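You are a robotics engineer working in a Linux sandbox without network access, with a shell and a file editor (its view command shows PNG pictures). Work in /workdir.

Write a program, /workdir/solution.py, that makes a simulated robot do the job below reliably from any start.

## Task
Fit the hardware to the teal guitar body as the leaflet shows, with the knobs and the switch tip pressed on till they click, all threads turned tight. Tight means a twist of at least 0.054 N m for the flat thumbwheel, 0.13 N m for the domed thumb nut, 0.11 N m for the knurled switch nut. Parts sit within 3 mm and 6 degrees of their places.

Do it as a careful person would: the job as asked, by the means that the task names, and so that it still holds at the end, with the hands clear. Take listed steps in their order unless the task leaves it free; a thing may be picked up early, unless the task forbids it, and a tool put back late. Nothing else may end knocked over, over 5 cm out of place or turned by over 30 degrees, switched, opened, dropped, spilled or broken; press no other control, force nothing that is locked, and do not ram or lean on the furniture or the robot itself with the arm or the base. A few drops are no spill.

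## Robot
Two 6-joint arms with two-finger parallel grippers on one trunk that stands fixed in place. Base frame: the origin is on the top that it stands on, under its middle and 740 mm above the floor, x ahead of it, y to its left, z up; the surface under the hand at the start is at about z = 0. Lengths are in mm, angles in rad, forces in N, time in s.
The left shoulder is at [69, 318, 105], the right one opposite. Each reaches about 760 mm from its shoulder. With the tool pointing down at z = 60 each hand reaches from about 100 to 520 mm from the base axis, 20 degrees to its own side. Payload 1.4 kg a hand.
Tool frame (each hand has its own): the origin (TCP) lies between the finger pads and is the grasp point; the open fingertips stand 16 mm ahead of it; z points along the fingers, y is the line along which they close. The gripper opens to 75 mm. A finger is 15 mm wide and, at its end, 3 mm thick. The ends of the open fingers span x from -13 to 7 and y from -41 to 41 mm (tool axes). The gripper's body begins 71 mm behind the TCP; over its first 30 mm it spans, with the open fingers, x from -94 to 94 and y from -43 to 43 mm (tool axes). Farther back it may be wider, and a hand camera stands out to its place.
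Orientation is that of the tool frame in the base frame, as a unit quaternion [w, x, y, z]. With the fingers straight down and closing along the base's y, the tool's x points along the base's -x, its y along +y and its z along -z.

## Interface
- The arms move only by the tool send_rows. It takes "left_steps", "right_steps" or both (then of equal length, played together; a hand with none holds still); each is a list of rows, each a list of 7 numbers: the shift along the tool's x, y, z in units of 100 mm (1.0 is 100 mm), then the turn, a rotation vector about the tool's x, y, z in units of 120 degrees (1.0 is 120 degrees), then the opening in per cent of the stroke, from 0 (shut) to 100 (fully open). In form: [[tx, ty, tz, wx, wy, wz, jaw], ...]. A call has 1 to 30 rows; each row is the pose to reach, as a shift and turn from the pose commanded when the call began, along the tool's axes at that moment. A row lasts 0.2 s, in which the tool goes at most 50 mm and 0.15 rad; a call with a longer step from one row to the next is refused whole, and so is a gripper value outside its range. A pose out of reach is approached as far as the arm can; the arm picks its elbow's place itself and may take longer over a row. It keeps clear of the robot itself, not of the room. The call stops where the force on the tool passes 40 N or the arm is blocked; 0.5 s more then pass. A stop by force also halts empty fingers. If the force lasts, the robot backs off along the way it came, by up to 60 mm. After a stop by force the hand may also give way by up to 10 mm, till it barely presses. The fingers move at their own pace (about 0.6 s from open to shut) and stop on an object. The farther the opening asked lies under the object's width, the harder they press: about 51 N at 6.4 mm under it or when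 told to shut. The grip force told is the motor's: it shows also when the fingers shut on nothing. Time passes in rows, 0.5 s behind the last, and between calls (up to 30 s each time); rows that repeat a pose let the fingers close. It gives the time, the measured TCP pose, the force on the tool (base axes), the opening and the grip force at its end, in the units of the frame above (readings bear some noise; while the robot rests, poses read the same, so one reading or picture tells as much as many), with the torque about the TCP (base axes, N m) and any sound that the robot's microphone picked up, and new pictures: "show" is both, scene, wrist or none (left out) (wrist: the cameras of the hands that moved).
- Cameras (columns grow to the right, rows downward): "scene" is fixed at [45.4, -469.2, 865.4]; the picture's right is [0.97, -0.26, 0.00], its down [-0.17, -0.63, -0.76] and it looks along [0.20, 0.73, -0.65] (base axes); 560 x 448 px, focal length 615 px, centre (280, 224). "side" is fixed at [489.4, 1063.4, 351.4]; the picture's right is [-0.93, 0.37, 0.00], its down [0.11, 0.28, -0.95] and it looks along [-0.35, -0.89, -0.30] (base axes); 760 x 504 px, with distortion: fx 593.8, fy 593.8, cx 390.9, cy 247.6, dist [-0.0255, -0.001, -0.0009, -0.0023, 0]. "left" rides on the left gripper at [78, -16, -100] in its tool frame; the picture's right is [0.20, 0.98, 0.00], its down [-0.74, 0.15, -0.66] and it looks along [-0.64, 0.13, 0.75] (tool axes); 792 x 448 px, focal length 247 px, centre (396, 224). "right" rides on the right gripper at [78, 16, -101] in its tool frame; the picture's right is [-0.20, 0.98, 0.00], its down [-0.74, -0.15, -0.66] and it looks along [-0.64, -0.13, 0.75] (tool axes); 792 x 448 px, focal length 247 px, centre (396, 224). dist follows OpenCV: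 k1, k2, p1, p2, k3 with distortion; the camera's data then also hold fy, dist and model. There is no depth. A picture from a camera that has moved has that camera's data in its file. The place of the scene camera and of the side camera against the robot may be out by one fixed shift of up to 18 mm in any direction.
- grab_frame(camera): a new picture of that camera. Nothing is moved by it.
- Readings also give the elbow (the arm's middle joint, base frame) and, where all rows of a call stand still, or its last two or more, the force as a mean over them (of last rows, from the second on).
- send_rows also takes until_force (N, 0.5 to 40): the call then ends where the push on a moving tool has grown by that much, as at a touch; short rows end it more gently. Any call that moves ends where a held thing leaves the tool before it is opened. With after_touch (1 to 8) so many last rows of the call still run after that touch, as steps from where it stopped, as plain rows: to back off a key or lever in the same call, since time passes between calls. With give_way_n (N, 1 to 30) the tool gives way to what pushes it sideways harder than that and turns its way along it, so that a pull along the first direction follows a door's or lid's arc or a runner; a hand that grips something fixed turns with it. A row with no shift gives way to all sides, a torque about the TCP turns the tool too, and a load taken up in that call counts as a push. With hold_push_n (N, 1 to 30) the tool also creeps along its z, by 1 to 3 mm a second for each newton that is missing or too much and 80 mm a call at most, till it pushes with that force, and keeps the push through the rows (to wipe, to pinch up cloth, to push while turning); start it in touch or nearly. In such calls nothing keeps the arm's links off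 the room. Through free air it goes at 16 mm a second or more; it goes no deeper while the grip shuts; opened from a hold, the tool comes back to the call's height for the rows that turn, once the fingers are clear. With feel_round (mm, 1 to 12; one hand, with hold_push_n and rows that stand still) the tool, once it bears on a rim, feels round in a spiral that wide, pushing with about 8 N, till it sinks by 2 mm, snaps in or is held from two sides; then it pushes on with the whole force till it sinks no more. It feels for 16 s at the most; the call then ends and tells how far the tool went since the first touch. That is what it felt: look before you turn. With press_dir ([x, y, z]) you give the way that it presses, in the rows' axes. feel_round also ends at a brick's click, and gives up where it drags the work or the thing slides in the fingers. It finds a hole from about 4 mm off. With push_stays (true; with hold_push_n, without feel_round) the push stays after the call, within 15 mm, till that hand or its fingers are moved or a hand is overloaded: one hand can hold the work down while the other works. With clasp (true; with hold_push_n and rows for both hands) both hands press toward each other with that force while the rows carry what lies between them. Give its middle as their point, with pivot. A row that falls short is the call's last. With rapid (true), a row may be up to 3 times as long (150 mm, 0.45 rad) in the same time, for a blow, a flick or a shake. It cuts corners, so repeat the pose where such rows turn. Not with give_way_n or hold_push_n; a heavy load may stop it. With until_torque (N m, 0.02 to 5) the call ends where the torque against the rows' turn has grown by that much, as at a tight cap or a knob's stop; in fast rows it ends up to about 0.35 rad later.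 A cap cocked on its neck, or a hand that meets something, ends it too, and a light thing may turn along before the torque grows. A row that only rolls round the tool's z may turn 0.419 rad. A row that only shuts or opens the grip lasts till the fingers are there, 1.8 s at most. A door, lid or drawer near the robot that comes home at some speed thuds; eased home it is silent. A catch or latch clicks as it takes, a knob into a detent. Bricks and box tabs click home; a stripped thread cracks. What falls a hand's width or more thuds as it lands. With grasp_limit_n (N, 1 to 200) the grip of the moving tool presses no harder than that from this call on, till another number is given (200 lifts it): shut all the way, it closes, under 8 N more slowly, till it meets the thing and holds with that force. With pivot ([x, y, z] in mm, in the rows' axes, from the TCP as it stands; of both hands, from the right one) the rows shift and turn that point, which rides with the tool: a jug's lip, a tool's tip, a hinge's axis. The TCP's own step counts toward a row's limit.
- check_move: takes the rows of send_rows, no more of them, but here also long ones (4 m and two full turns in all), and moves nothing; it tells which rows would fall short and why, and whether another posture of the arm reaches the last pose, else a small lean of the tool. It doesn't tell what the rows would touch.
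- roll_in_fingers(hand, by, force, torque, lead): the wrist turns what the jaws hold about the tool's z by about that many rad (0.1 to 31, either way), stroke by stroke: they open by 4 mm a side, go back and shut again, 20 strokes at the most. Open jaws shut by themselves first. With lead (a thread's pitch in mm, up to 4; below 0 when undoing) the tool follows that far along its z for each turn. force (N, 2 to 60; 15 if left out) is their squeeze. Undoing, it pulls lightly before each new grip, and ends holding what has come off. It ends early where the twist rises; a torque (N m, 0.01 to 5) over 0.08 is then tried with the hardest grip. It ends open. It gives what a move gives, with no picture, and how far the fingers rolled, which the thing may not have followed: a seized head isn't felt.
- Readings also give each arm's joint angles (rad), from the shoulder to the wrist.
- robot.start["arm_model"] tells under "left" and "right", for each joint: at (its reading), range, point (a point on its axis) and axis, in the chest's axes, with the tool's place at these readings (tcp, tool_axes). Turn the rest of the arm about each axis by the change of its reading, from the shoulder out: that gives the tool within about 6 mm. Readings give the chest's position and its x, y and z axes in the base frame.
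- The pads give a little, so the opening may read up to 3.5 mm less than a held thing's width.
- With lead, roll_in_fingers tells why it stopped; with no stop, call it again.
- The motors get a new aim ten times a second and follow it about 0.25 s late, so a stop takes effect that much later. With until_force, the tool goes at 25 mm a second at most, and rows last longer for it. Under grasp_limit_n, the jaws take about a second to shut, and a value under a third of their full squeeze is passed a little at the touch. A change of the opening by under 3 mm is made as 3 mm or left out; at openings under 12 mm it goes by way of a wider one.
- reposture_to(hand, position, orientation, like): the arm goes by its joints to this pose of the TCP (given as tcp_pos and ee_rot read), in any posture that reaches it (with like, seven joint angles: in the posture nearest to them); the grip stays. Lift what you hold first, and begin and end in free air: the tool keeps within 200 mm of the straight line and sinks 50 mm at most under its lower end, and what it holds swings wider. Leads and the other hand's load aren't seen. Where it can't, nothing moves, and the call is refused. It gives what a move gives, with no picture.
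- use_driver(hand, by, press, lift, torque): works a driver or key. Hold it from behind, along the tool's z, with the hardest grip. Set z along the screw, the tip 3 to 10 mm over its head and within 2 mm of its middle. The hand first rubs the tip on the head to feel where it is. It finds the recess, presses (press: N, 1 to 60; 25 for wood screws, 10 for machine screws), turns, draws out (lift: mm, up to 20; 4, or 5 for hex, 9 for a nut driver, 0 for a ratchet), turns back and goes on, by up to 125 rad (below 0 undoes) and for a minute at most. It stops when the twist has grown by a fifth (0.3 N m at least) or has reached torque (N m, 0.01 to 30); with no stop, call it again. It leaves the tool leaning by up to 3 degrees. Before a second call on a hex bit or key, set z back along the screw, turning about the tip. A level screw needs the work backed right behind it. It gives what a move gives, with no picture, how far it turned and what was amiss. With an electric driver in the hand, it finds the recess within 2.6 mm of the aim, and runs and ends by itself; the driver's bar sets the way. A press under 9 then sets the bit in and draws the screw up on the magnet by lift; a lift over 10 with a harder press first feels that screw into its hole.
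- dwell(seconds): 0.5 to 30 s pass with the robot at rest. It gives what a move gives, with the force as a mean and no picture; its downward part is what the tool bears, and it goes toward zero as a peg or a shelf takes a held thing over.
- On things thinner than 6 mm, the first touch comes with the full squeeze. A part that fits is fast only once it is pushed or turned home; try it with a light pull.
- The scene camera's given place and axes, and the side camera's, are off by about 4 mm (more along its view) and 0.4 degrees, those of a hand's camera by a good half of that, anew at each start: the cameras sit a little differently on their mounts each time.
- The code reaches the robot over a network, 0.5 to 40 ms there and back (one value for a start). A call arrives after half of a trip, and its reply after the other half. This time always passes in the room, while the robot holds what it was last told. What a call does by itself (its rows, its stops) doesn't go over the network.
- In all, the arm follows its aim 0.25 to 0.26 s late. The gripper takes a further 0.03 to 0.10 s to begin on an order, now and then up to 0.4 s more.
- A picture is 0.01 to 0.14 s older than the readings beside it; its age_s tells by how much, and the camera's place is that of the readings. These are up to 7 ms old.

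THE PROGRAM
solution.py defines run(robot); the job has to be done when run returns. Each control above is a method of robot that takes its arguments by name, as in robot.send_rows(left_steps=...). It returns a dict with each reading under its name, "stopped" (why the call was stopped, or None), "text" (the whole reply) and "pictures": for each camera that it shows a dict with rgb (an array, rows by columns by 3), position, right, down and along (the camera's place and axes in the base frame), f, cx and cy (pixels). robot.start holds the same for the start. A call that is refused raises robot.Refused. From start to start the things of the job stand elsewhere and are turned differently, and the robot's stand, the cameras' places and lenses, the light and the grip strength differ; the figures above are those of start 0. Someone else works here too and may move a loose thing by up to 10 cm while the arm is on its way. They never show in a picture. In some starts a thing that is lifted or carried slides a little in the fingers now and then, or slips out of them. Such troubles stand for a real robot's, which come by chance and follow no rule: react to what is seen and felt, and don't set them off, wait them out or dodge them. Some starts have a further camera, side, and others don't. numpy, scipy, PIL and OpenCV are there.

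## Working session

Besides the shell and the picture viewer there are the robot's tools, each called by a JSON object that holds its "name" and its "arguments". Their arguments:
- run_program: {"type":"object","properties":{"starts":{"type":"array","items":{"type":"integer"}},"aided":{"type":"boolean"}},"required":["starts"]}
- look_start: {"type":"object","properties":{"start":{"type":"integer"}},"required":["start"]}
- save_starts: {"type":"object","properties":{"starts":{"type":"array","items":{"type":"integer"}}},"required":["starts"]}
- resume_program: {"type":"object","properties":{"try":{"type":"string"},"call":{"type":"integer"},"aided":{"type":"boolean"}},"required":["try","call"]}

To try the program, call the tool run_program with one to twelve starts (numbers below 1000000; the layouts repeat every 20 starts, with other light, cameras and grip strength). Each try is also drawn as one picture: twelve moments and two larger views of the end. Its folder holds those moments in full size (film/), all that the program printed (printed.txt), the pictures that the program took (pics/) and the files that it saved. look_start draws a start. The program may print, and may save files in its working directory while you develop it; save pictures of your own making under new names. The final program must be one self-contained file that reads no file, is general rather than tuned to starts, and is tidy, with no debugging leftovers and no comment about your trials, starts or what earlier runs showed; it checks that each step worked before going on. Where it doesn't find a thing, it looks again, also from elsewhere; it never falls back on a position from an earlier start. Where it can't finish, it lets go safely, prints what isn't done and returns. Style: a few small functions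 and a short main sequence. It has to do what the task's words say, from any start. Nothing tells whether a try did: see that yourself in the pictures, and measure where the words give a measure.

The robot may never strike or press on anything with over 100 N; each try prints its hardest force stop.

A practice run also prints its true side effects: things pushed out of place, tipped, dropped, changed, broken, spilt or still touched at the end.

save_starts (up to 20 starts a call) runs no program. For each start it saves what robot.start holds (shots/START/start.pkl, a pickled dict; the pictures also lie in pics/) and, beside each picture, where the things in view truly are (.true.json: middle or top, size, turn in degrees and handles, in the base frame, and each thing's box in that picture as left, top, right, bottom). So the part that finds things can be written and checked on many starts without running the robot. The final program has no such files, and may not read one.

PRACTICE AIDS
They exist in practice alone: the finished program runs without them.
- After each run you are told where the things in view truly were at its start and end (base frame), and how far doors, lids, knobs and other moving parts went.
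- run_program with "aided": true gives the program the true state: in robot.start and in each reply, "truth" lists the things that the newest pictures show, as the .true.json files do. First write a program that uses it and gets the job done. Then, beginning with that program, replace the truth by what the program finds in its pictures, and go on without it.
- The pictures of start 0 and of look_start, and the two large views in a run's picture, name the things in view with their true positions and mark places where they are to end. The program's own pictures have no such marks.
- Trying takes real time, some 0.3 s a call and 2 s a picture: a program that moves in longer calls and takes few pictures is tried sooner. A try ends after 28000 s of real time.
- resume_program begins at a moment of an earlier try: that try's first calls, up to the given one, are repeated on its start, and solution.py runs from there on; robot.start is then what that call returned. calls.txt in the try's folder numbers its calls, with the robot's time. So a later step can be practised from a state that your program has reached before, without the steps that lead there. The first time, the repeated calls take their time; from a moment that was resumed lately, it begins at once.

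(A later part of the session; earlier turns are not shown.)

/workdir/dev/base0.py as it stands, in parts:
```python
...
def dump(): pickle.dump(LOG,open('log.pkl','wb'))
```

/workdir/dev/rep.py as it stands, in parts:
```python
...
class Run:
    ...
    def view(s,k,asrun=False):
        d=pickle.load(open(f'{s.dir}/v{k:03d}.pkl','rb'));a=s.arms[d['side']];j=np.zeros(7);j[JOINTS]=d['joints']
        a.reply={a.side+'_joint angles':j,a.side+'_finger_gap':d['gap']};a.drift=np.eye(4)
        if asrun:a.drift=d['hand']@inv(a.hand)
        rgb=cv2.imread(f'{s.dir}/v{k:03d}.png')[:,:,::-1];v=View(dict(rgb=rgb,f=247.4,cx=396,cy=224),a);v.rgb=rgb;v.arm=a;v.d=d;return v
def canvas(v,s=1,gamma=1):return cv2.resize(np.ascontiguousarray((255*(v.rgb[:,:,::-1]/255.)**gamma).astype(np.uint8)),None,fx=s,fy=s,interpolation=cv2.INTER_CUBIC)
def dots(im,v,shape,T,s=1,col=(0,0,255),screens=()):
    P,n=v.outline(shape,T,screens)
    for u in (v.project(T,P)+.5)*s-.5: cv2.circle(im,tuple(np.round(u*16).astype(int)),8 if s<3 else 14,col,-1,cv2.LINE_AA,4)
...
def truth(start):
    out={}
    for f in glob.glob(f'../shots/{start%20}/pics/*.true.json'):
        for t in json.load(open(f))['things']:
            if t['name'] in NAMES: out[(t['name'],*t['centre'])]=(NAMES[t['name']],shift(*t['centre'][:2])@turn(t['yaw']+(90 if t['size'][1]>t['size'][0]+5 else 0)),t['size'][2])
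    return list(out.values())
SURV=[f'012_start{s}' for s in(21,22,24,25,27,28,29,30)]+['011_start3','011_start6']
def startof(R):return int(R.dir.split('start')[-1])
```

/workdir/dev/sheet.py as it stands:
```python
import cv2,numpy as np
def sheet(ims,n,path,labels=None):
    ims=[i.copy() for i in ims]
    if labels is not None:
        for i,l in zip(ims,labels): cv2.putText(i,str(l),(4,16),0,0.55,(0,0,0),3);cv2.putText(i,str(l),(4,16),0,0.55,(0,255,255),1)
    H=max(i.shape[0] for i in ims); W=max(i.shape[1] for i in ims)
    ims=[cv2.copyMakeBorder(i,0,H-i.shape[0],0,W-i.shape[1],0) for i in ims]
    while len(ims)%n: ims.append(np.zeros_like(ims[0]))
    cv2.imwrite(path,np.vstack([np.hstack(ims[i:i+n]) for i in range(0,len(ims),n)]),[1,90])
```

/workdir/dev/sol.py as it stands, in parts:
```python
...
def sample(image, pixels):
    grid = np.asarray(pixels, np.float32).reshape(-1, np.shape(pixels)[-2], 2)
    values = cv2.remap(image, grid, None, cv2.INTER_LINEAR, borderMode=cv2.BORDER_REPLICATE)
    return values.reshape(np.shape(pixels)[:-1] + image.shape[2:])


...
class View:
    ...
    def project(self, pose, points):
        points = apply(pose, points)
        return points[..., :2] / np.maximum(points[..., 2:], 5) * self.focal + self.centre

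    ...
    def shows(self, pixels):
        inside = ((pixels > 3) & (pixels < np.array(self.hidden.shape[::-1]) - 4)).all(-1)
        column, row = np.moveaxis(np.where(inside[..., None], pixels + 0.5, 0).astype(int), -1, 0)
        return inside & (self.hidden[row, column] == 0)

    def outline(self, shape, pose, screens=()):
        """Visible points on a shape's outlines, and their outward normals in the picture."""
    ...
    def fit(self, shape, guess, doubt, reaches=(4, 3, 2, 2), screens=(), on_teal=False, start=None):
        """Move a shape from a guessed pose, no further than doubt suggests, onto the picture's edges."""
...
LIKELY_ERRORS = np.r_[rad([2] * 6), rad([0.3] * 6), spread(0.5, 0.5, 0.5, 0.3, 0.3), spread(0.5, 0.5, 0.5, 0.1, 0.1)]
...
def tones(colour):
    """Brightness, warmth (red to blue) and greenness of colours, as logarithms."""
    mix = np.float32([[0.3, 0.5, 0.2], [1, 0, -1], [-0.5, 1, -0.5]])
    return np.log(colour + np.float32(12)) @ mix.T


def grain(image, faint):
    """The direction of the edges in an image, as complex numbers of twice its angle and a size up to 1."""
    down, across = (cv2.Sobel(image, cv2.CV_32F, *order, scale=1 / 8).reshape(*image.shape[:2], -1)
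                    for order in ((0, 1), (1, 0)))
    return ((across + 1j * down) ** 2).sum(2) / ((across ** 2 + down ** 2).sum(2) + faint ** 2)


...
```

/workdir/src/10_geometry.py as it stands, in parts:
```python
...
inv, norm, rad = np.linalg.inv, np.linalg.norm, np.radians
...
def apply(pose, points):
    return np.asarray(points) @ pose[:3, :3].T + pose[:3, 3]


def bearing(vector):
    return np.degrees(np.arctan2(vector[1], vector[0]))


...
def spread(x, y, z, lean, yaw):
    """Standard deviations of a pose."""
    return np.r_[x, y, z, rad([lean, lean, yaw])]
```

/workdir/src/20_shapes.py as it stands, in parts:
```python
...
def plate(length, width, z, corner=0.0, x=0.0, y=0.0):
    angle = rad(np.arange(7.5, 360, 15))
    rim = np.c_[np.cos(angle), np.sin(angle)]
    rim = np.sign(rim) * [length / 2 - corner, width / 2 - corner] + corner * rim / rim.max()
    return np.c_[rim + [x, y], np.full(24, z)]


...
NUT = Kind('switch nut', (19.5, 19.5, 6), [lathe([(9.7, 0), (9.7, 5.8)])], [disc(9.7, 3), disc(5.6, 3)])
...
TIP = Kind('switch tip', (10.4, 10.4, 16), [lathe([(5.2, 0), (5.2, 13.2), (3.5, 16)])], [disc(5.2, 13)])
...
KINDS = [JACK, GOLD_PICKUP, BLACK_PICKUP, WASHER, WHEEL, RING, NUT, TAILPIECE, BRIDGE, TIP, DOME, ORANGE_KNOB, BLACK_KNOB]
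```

```bash
cd /workdir/dev && cat > det2.py <<'EOF'
from rep import *
from multiprocessing import Pool
cv2.setNumThreads(1)
D=pickle.load(open('det1.pkl','rb'));KN={k.name:k for k in KINDS}
def feats(v,kind,P):
    f=v.fit(kind.shape,inv(v.camera)@P,spread(2,2,.7,.2,2),(3,2,2));T=f.pose
    pts,n=v.outline(kind.shape,T)
    if len(pts)<10:return None
    uv=v.project(T,pts);g=np.max([((sample(v.g.real,uv+s*n)+1j*sample(v.g.imag,uv+s*n))*(n[:,0]-1j*n[:,1])**2).real for s in(-.5,.5)],axis=0)
    allp=np.vstack(kind.shape+[plate(*kind.size[:2],0,kind.size[1]/2 if kind.round else 3)])
    l,w,h=kind.size;z=kind.face[0][0,2]
    rim=plate(l+8,w+8,0,(w+8)/2 if kind.round else 5);rim=np.vstack([rim,(rim+np.roll(rim,1,0))/2]);away=(apply(T,rim)-T[:3,3])@T[:3,3]>0
    rim[:,2]=np.where(rim[:,:2]@inv(T)[:2,3]<0,z,0)
    ru=v.project(T,rim);ok=v.shows(ru)
    ins=kind.face[0]*[1-3.6/np.ptp(kind.face[0][:,0]),1-3.6/np.ptp(kind.face[0][:,1]),1];ins=np.vstack([ins,(ins+np.roll(ins,1,0))/2]);iu=v.project(T,ins);io=v.shows(iu)
    if ok.sum()<5 or io.sum()<5:return None
    o=sample(v.t,ru[ok]);i=sample(v.t,iu[io]);om=np.median(o,0)
    return dict(P=v.camera@T,agree=g.mean(),sup=f.support,vis=io.mean(),d=np.median(i,0)-om,rim=om-v.table,wood=((abs(o-v.table)<[.8,.3,.09]).all(1)).mean(),dist=norm(v.camera[:2,3]-P[:2,3]),cen=sample(v.t,v.project(T,[[0,0,z]]))[0]-om)
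def job(name):
    R=Run(name);out=[];V={}
    for k,kn,m,P in D[name]:
        if k not in V:
            v=V[k]=R.view(k);v.t=tones(v.image);v.g=grain(v.t*np.float32([1,1.5,1.5]),.025)
            t=v.t[:200:4,::4].reshape(-1,3);t=t[(t[:,1]>.1)&(t[:,2]<.1)];v.table=np.median(t,0)
        f=feats(V[k],KN[kn],P)
        if f:out.append(dict(f,k=k,kind=kn,m=m,run=name,table=V[k].table))
    T=truth(startof(R));A=[];B=[]
    for c in out:
        if c['m']>.55 and c['kind'] in('ring','washer','gold pickup','jack plate','bridge'):
            for kn,P,h in T:
                if kn==c['kind'] and norm(P[:2,3]-c['P'][:2,3])<35:A.append(P[:2,3]);B.append(c['P'][:2,3])
    M=cv2.estimateAffinePartial2D(np.array(A),np.array(B),ransacReprojThreshold=3)[0];print(name,M.ravel(),len(T))
    for c in out:
        d=[(norm(M@np.r_[P[:2,3],1]-c['P'][:2,3]),kn,j,P) for j,(kn,P,h) in enumerate(T)];e,kn,j,P=min(d,key=lambda x:x[0])
        c['err']=e;c['near']=kn;c['id']=j;c['true']=kn==c['kind'] and e<5 and (KN[kn].round or abs((bearing(P[:,0])-bearing(c['P'][:,0])+90)%180-90)<6)
    return out
if __name__=='__main__':
    with Pool(2) as p:C=sum(p.map(job,SURV),[])
    pickle.dump(C,open('det2.pkl','wb'))
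EOF
cat > det3.py <<'EOF'
from rep import *
C=pickle.load(open('det2.pkl','rb'))
pc=lambda a,q=(2,15,50,85,98):np.percentile(a,q,axis=0).T.round(2).tolist() if len(a) else None
for k in KINDS:
    c=[x for x in C if x['kind']==k.name and x['vis']>.7];t=[x for x in c if x['true']];f=[x for x in c if not x['true'] and x['wood']>.5]
    best={}
    for x in t:best[x['run'],x['id']]=max(best.get((x['run'],x['id']),0),x['agree'])
    print(k.name,len(t),'objs',len(best),'min best',round(min(best.values(),default=0),2),'m',pc([x['m'] for x in t],(5,50)),'agree',pc([x['agree'] for x in t],(5,50)),'wood',pc([x['wood'] for x in t],(5,50)),'err',pc([x['err'] for x in t],(50,95)))
    print('    d',pc([x['d'] for x in t],(2,15,85,98)))
    f.sort(key=lambda x:-x['agree']-x['m']);print('    false',[(x['near'][:7] if x['err']<15 else '-',round(float(x['m']),2),round(float(x['agree']),2)) for x in f[:40:8]])
EOF
OMP_NUM_THREADS=1 python3 det2.py; python3 det3.py
```

```text
012_start24 [ 1.    0.02  5.28 -0.02  1.    2.65] 16
012_start25 [ 1.   -0.03 -1.4   0.03  1.    3.35] 16
012_start29 [ 1.    0.01 -1.42 -0.01  1.    6.81] 16
012_start30 [ 1.    0.03 -4.72 -0.03  1.    2.45] 16
012_start21 [ 1.   -0.03 -0.04  0.03  1.   -0.08] 16
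012_start22 [ 1.    0.   -7.06 -0.    1.    1.  ] 16
012_start27 [ 0.99 -0.01  7.97  0.01  0.99  0.67] 16
012_start28 [ 1.   -0.01 -2.83  0.01  1.    1.67] 16
011_start3 [ 1.01  0.04 -5.14 -0.04  1.01 -1.96] 16
011_start6 [ 1.    0.01 16.07 -0.01  1.   -5.92] 16
jack plate 41 objs 10 min best 0.92 m [0.56, 0.76] agree [0.82, 0.91] wood [1.0, 1.0] err [1.56, 4.23]
    d [[-0.36, -0.3, 0.0, 0.3], [-0.35, -0.29, -0.19, -0.05], [-0.04, -0.03, -0.02, -0.01]]
    false [('jack pl', 0.8, 0.94), ('ring', 0.63, 0.71), ('-', 0.57, 0.73), ('ring', 0.56, 0.71), ('ring', 0.61, 0.63)]
gold pickup 33 objs 10 min best 0.91 m [0.55, 0.81] agree [0.85, 0.92] wood [0.74, 1.0] err [1.74, 3.92]
    d [[-0.56, -0.48, 0.21, 0.77], [-0.29, 0.46, 1.06, 1.22], [0.1, 0.18, 0.36, 0.41]]
    false [('gold pi', 0.79, 0.94), ('black p', 0.62, 0.9), ('black p', 0.53, 0.82), ('gold pi', 0.57, 0.69), ('gold pi', 0.59, 0.63)]
black pickup 16 objs 9 min best 0.79 m [0.62, 0.74] agree [0.75, 0.83] wood [0.69, 1.0] err [1.77, 3.88]
    d [[-0.99, -0.94, -0.41, -0.3], [-0.43, -0.35, -0.22, -0.09], [-0.07, -0.06, -0.05, -0.04]]
    false [('gold pi', 0.89, 0.8), ('gold pi', 0.82, 0.75), ('black p', 0.78, 0.76), ('gold pi', 0.73, 0.74), ('gold pi', 0.68, 0.67)]
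washer 44 objs 10 min best 0.95 m [0.86, 0.93] agree [0.89, 0.95] wood [1.0, 1.0] err [2.15, 4.56]
    d [[0.4, 0.44, 0.53, 0.57], [-0.2, -0.18, -0.12, -0.1], [0.0, 0.01, 0.02, 0.03]]
    false [('washer', 0.93, 0.91), ('black k', 0.61, 0.63), ('orange ', 0.54, 0.63), ('black k', 0.6, 0.54), ('orange ', 0.6, 0.52)]
thumbwheel 59 objs 20 min best 0.91 m [0.63, 0.84] agree [0.9, 0.95] wood [1.0, 1.0] err [3.27, 4.76]
    d [[-0.72, -0.55, 0.04, 0.64], [-0.2, 0.59, 0.97, 1.12], [0.1, 0.22, 0.34, 0.37]]
    false [('thumbwh', 0.97, 0.92), ('thumbwh', 0.8, 0.96), ('-', 0.85, 0.87), ('-', 0.85, 0.86), ('-', 0.85, 0.84)]
ring 63 objs 20 min best 0.89 m [0.6, 0.87] agree [0.87, 0.9] wood [1.0, 1.0] err [1.48, 4.21]
    d [[0.31, 0.41, 0.54, 0.62], [-0.28, -0.23, -0.14, -0.07], [-0.01, -0.0, 0.02, 0.03]]
    false [('ring', 0.87, 0.92), ('ring', 0.73, 0.71), ('ring', 0.69, 0.72), ('ring', 0.66, 0.72), ('ring', 0.65, 0.71)]
switch nut 0 objs 0 min best 0 m None agree None wood None err None
    d None
    false [('-', 0.94, 0.97), ('-', 0.87, 0.97), ('-', 0.83, 0.97), ('-', 0.81, 0.96), ('-', 0.82, 0.94)]
tailpiece 20 objs 9 min best 0.92 m [0.7, 0.78] agree [0.85, 0.93] wood [1.0, 1.0] err [1.6, 3.04]
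    d [[-0.29, -0.23, 0.07, 0.15], [-0.41, -0.32, -0.12, -0.08], [-0.05, -0.04, -0.01, -0.01]]
    false [('tailpie', 0.76, 0.9), ('bridge', 0.71, 0.77), ('-', 0.66, 0.78), ('-', 0.65, 0.76), ('-', 0.67, 0.73)]
bridge 28 objs 9 min best 0.89 m [0.68, 0.79] agree [0.8, 0.95] wood [1.0, 1.0] err [1.09, 3.86]
    d [[-0.73, -0.62, -0.3, -0.12], [0.3, 0.39, 0.92, 1.07], [0.12, 0.16, 0.33, 0.35]]
    false [('bridge', 0.77, 0.91), ('tailpie', 0.76, 0.8), ('tailpie', 0.76, 0.76), ('tailpie', 0.71, 0.74), ('-', 0.66, 0.73)]
switch tip 0 objs 0 min best 0 m None agree None wood None err None
    d None
    false [('-', 0.91, 0.95), ('-', 0.86, 0.9), ('-', 0.76, 0.9), ('-', 0.74, 0.87), ('-', 0.67, 0.87)]
domed nut 48 objs 17 min best 0.67 m [0.64, 0.72] agree [0.72, 0.83] wood [1.0, 1.0] err [2.47, 4.67]
    d [[-0.19, -0.12, 0.16, 0.56], [-0.36, -0.33, -0.14, -0.1], [-0.04, -0.03, -0.01, -0.0]]
    false [('thumbwh', 0.96, 0.94), ('thumbwh', 0.92, 0.93), ('thumbwh', 0.93, 0.91), ('black k', 0.88, 0.92), ('black k', 0.86, 0.92)]
orange knob 64 objs 20 min best 0.92 m [0.7, 0.8] agree [0.88, 0.95] wood [0.78, 1.0] err [2.3, 4.02]
    d [[-0.12, -0.06, 0.1, 0.19], [0.49, 0.62, 1.15, 1.25], [0.0, 0.04, 0.23, 0.28]]
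    false [('black k', 0.9, 0.96), ('black k', 0.87, 0.94), ('black k', 0.84, 0.93), ('black k', 0.83, 0.93), ('black k', 0.82, 0.93)]
black knob 83 objs 20 min best 0.92 m [0.58, 0.8] agree [0.89, 0.93] wood [1.0, 1.0] err [2.53, 4.64]
    d [[-0.93, -0.88, -0.6, -0.49], [-0.32, -0.26, -0.07, -0.03], [-0.07, -0.05, -0.02, -0.01]]
    false [('orange ', 0.96, 0.96), ('orange ', 0.9, 0.96), ('orange ', 0.88, 0.94), ('orange ', 0.84, 0.95), ('orange ', 0.82, 0.93)]
```

```bash
cd /workdir/dev && cat > det4.py <<'EOF'
from rep import *
C=pickle.load(open('det2.pkl','rb'));KN={k.name:k for k in KINDS}
G=((-9,-9,.08),(9,9,9));CH=((-.4,-9,-9),(9,-.03,.03));BL=((-9,-9,-9),(-.25,.1,.04));CR=((.2,-9,-9),(9,.05,.08));OR=((-.4,.35,-9),(9,9,9))
FIN={'jack plate':CH,'gold pickup':G,'black pickup':BL,'washer':CR,'thumbwheel':G,'ring':CR,'switch nut':((-9,-9,-9),(-.6,.1,.04)),'tailpiece':CH,'bridge':G,'switch tip':CR,'domed nut':CH,'orange knob':OR,'black knob':BL}
ims=[];lab=[];Rs={}
for k in KINDS:
    lo,hi=FIN[k.name];c=[x for x in C if x['kind']==k.name and x['vis']>.7 and x['wood']>.6 and (x['d']>lo).all() and (x['d']<hi).all()]
    f=[x for x in c if not(x['near']==k.name and x['err']<9)];f.sort(key=lambda x:-x['agree'])
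    if k in(NUT,TIP):
        good=[]
        for run in SURV:
            g=[x for x in f if x['run']==run];b=max(g,key=lambda x:sum(y['agree']**4 for y in g if norm(y['P'][:2,3]-x['P'][:2,3])<7));good+=[y for y in g if norm(y['P'][:2,3]-b['P'][:2,3])<7]
            print(k.name,run,b['P'][:2,3].round(),[round(float(y['agree']),2) for y in good if y['run']==run])
        print(np.percentile([x['d'] for x in good],(2,50,98),axis=0).T.round(2).tolist(),np.percentile([x['m'] for x in good],(2,50)))
        f=[x for x in f if not any(x is y for y in good)]
    print(k.name,len(c)-len(f),'false',[(x['near'][:7] if x['err']<15 else '-',round(float(x['m']),2),round(float(x['agree']),2)) for x in f[:5]])
    for x in f[:6]:
        if x['agree']<.7:break
        R=Rs.setdefault(x['run'],Run(x['run']));v=R.view(x['k']);im=canvas(v,2);T=inv(v.camera)@x['P'];dots(im,v,k.shape,T,2);ims.append(cv2.getRectSubPix(im,(200,160),tuple(map(float,v.project(T,[0,0,8])*2))));lab.append(k.name[:9]+' %.2f %.2f'%(x['m'],x['agree']))
sheet(ims,8,'../view/a.jpg',lab)
EOF
python3 det4.py
```

```text
jack plate 47 false [('-', 0.61, 0.68), ('-', 0.54, 0.68), ('-', 0.52, 0.67), ('-', 0.45, 0.66), ('-', 0.53, 0.66)]
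gold pickup 45 false [('gold pi', 0.56, 0.7), ('gold pi', 0.59, 0.69), ('gold pi', 0.57, 0.69), ('gold pi', 0.65, 0.69), ('gold pi', 0.57, 0.68)]
black pickup 22 false [('black p', 0.46, 0.66), ('black p', 0.65, 0.63), ('black p', 0.65, 0.61), ('black p', 0.46, 0.6), ('black p', 0.57, 0.59)]
washer 46 false [('jack pl', 0.45, 0.5), ('-', 0.27, 0.48), ('jack pl', 0.51, 0.46), ('jack pl', 0.32, 0.45), ('jack pl', 0.45, 0.43)]
thumbwheel 64 false [('orange ', 0.78, 0.79), ('orange ', 0.69, 0.78), ('-', 0.73, 0.77), ('orange ', 0.76, 0.76), ('orange ', 0.76, 0.76)]
ring 77 false [('ring', 0.69, 0.74), ('ring', 0.66, 0.74), ('ring', 0.57, 0.74), ('ring', 0.66, 0.73), ('ring', 0.68, 0.71)]
switch nut 012_start21 [368. 336.] [0.98, 0.97, 0.96]
switch nut 012_start22 [441. 202.] [0.96, 0.96, 0.96, 0.94, 0.94]
switch nut 012_start24 [420. 297.] [0.98, 0.98, 0.97, 0.96]
switch nut 012_start25 [382. 385.] [0.98, 0.97, 0.97, 0.95, 0.94]
switch nut 012_start27 [389. 220.] [0.97, 0.97, 0.97, 0.96, 0.94]
switch nut 012_start28 [375. 407.] [0.98, 0.97, 0.97, 0.94, 0.94, 0.94]
switch nut 012_start29 [353. 172.] [0.97]
switch nut 012_start30 [384. 402.] [0.98, 0.98, 0.97, 0.97, 0.97, 0.96]
switch nut 011_start3 [400. 400.] [0.98, 0.97, 0.96]
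switch nut 011_start6 [401. 211.] [0.98, 0.98, 0.97, 0.97, 0.94]
[[-1.67, -1.43, -0.67], [-0.27, -0.12, 0.07], [-0.08, -0.05, -0.03]] [0.62 0.8 ]
switch nut 43 false [('-', 0.73, 0.97), ('-', 0.8, 0.97), ('-', 0.71, 0.94), ('-', 0.76, 0.85), ('-', 0.7, 0.8)]
tailpiece 25 false [('tailpie', 0.65, 0.84), ('-', 0.56, 0.8), ('-', 0.59, 0.77), ('-', 0.55, 0.77), ('-', 0.59, 0.77)]
bridge 36 false [('-', 0.64, 0.72), ('bridge', 0.63, 0.61), ('bridge', 0.66, 0.61), ('bridge', 0.64, 0.55), ('gold pi', 0.6, 0.55)]
switch tip 012_start21 [180. 179.] [0.93, 0.9]
switch tip 012_start22 [149.  70.] [0.87]
switch tip 012_start24 [161. 131.] [0.94, 0.9]
switch tip 012_start25 [230. 213.] [0.95, 0.91, 0.71]
switch tip 012_start27 [189. 101.] [0.91, 0.83, 0.72]
switch tip 012_start28 [289. 259.] [0.86, 0.86, 0.83]
switch tip 012_start29 [166.  10.] [0.77]
switch tip 012_start30 [163. 277.] [0.87, 0.87, 0.84, 0.71]
switch tip 011_start3 [207. 249.] [0.86]
switch tip 011_start6 [240. 116.] [0.93, 0.63]
[[0.24, 0.4, 0.61], [-0.42, -0.28, -0.21], [-0.05, -0.03, -0.01]] [0.59 0.76]
switch tip 22 false [('domed n', 0.73, 0.78), ('black k', 0.61, 0.75), ('black k', 0.56, 0.72), ('black k', 0.67, 0.71), ('black k', 0.65, 0.7)]
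domed nut 65 false [('orange ', 0.9, 0.95), ('black k', 0.95, 0.93), ('black k', 0.88, 0.92), ('black k', 0.86, 0.92), ('black k', 0.89, 0.91)]
orange knob 68 false [('thumbwh', 0.9, 0.77), ('thumbwh', 0.86, 0.65), ('thumbwh', 0.86, 0.65), ('thumbwh', 0.79, 0.63), ('thumbwh', 0.8, 0.63)]
black knob 90 false [('black k', 0.83, 0.93), ('-', 0.85, 0.68), ('-', 0.82, 0.66), ('-', 0.81, 0.61), ('-', 0.78, 0.61)]
```

View /workdir/view/a.jpg

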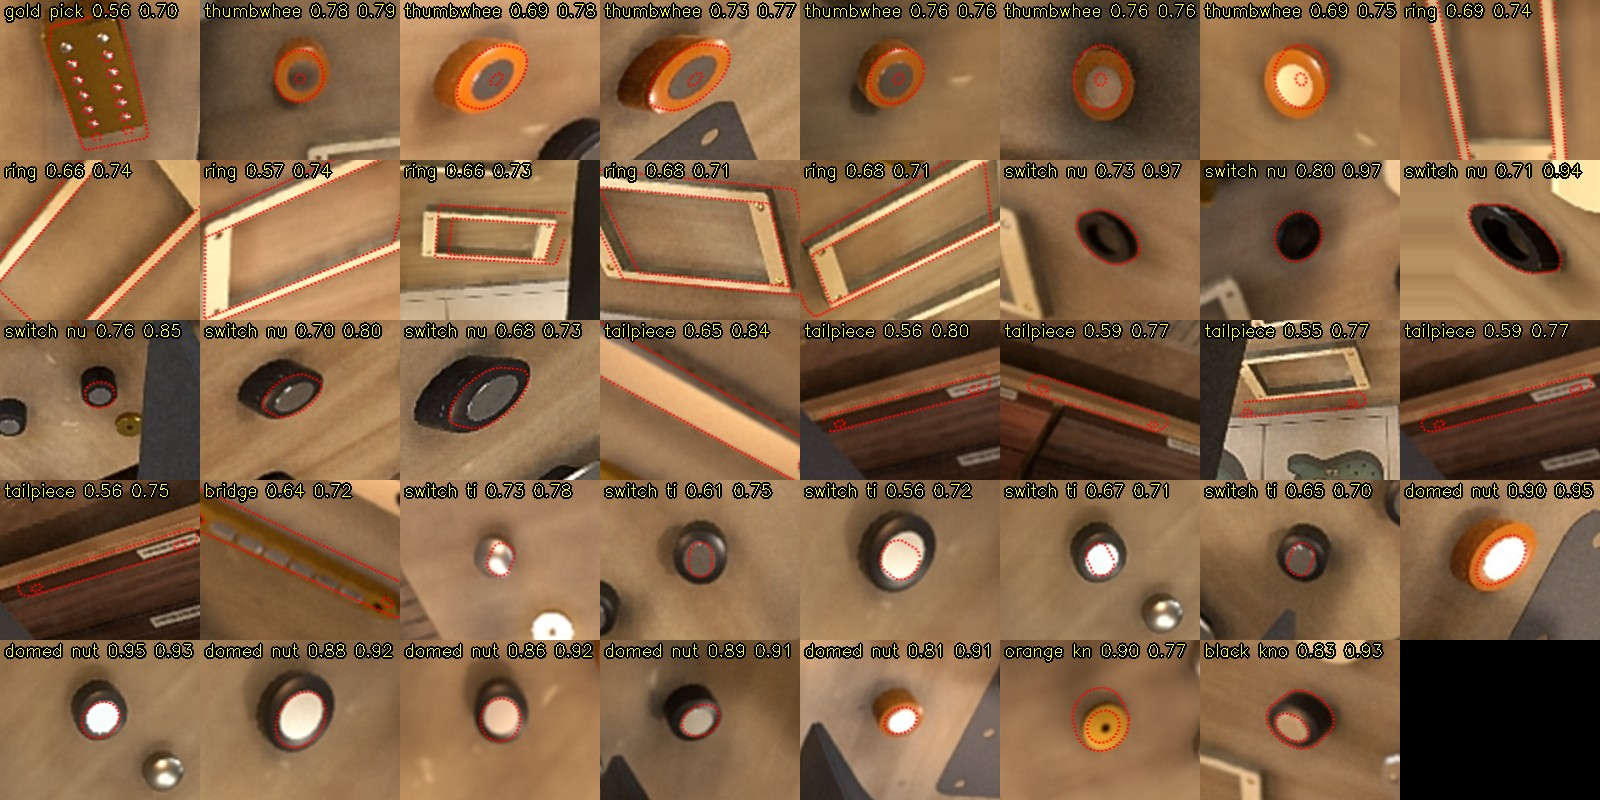

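```bash
cd /workdir/dev && cat > t5.py <<'EOF'
from rep import *
C=pickle.load(open('det2.pkl','rb'))
for run in SURV[:8]:
    R=Run(run);T=truth(startof(R));c=[x for x in C if x['run']==run and x['kind']==x['near'] and x['err']<14 and x['agree']>.87 and x['vis']>.7]
    M=np.linalg.lstsq([r for x in c for p in [T[x['id']][1][:2,3]] for r in([1,0,-p[1]],[0,1,p[0]])],np.concatenate([x['P'][:2,3]-T[x['id']][1][:2,3] for x in c]),rcond=None)[0]
    o=[]
    for k in range(R.ncal+1,R.n+1):
        v=R.view(k);e=[]
        for x in c:
            if x['k']==k:
                p=T[x['id']][1][:2,3];d=x['P'][:2,3]-p-M[:2]-M[2]*np.array([-p[1],p[0]]);u=(p-v.arm.foot)/norm(p-v.arm.foot);e.append([d@u,u[0]*d[1]-u[1]*d[0]])
        o.append(np.mean(e,0).round().astype(int).tolist() if e else None)
    print(run[4:],o);print('      ',[(a.errors/LIKELY_ERRORS)[[1,2,3,4,7,8,9,10]].round(1).tolist() for a in R.arms.values()])
EOF
python3 t5.py
```

```text
start21 [[4, -3], [2, -1], [4, -1], [0, 0], [0, 1], [-1, 1], [-3, 2], [-3, 1], [-2, 0], [0, 0], [1, 0]]
       [[-0.3, -0.3, 0.8, 1.4, 0.2, 0.3, 0.6, -0.1], [-0.6, 0.1, -1.3, -0.4, 0.1, 0.2, 0.1, -0.1]]
start22 [[3, -1], [0, -1], [1, 1], [-1, -1], [0, 1], None, None, [-4, -2], [-3, -1], [-1, 0], [1, 1]]
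       [[0.5, 0.1, 0.8, 0.6, -0.1, -0.4, -0.1, 0.3], [0.3, -0.1, 1.4, -0.3, -0.1, 0.4, 0.3, -0.1]]
start24 [[4, -3], [2, -1], [3, 0], [1, -1], [-1, 1], [-1, 0], [-5, 2], [-4, 2], [-1, 1], [-1, 1], [3, 0]]
       [[0.0, -0.3, -1.1, 1.4, 0.1, 0.1, 0.2, 0.1], [-0.1, -0.1, 0.1, 1.0, 0.1, 0.2, 0.3, -0.1]]
start25 [[4, -4], [2, -3], [2, -2], [1, -1], [1, 0], [-1, -1], [-1, 2], [-3, 3], [-1, 1], [1, 1], [3, 0]]
       [[-0.0, -0.2, 1.0, 0.3, 0.1, 0.5, 0.1, 0.1], [-0.1, -0.0, -1.0, 0.5, 0.1, -0.1, -0.0, 0.5]]
start27 [[5, -1], [2, 1], [1, 0], [-2, 0], [-3, 1], [-6, 3], None, [-5, -5], [-4, -1], [-1, 1], [2, -1]]
       [[-0.0, -0.4, -0.4, 0.4, 0.1, 0.3, 0.6, 0.1], [-0.2, 0.0, -0.7, 0.1, 0.0, -0.0, 0.0, 0.1]]
start28 [None, [1, -4], [3, -3], [0, -1], [1, 0], [1, 1], [0, 1], [-1, 2], [-1, 1], [2, -1], None]
       [[0.3, -0.3, 0.6, 0.7, -0.0, 0.0, 0.3, 0.2], [0.3, -0.4, 0.1, 0.3, -0.1, 0.4, 0.6, -0.4]]
start29 [[7, -1], [1, 0], [1, 0], [-3, 1], [-6, 1], None, None, [-10, -1], [-5, 0], [-3, 0], [3, 1]]
       [[0.0, -0.2, 0.2, 0.3, 0.2, 0.1, 0.2, -0.1], [0.1, 0.0, -0.1, -0.4, -0.1, 0.0, 0.1, -0.2]]
start30 [None, [3, -3], [4, -2], [2, -1], [1, 1], [0, 1], [-3, 1], [-3, 4], [-1, 1], [1, 0], [4, -2]]
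       [[0.2, 0.0, -0.3, 0.2, -0.1, 0.0, 0.1, -0.4], [0.2, -0.1, 1.2, 2.3, 0.1, 0.3, 0.6, -0.2]]
```

```bash
cd /workdir; ls; ls dev src; wc -l src/*
```

```text
dev
pics
runs
shots
solution.py
src
start0
view
dev:
base0.py
body0.pkl
body0.py
build.py
crops.py
crops2.py
dbg.py
det1.pkl
det1.py
det2.pkl
det2.py
det3.py
det4.py
dims.py
e_survey.py
eng.py
exp_fric.py
fing.pkl
finger.py
finger2.py
fingermask.py
fric.py
geo.py
kcal.py
kin.py
mask0.npy
mont.py
reach.py
rect.py
rep.py
sheet.py
sol.py
steps.py
t1.py
t2.py
t3.py
t4.py
t5.py
tr.py

src:
10_geometry.py
20_shapes.py
30_vision.py
40_arm.py
50_body.py
60_parts.py
   57 src/10_geometry.py
  102 src/20_shapes.py
  123 src/30_vision.py
  148 src/40_arm.py
   97 src/50_body.py
   48 src/60_parts.py
  575 total
```

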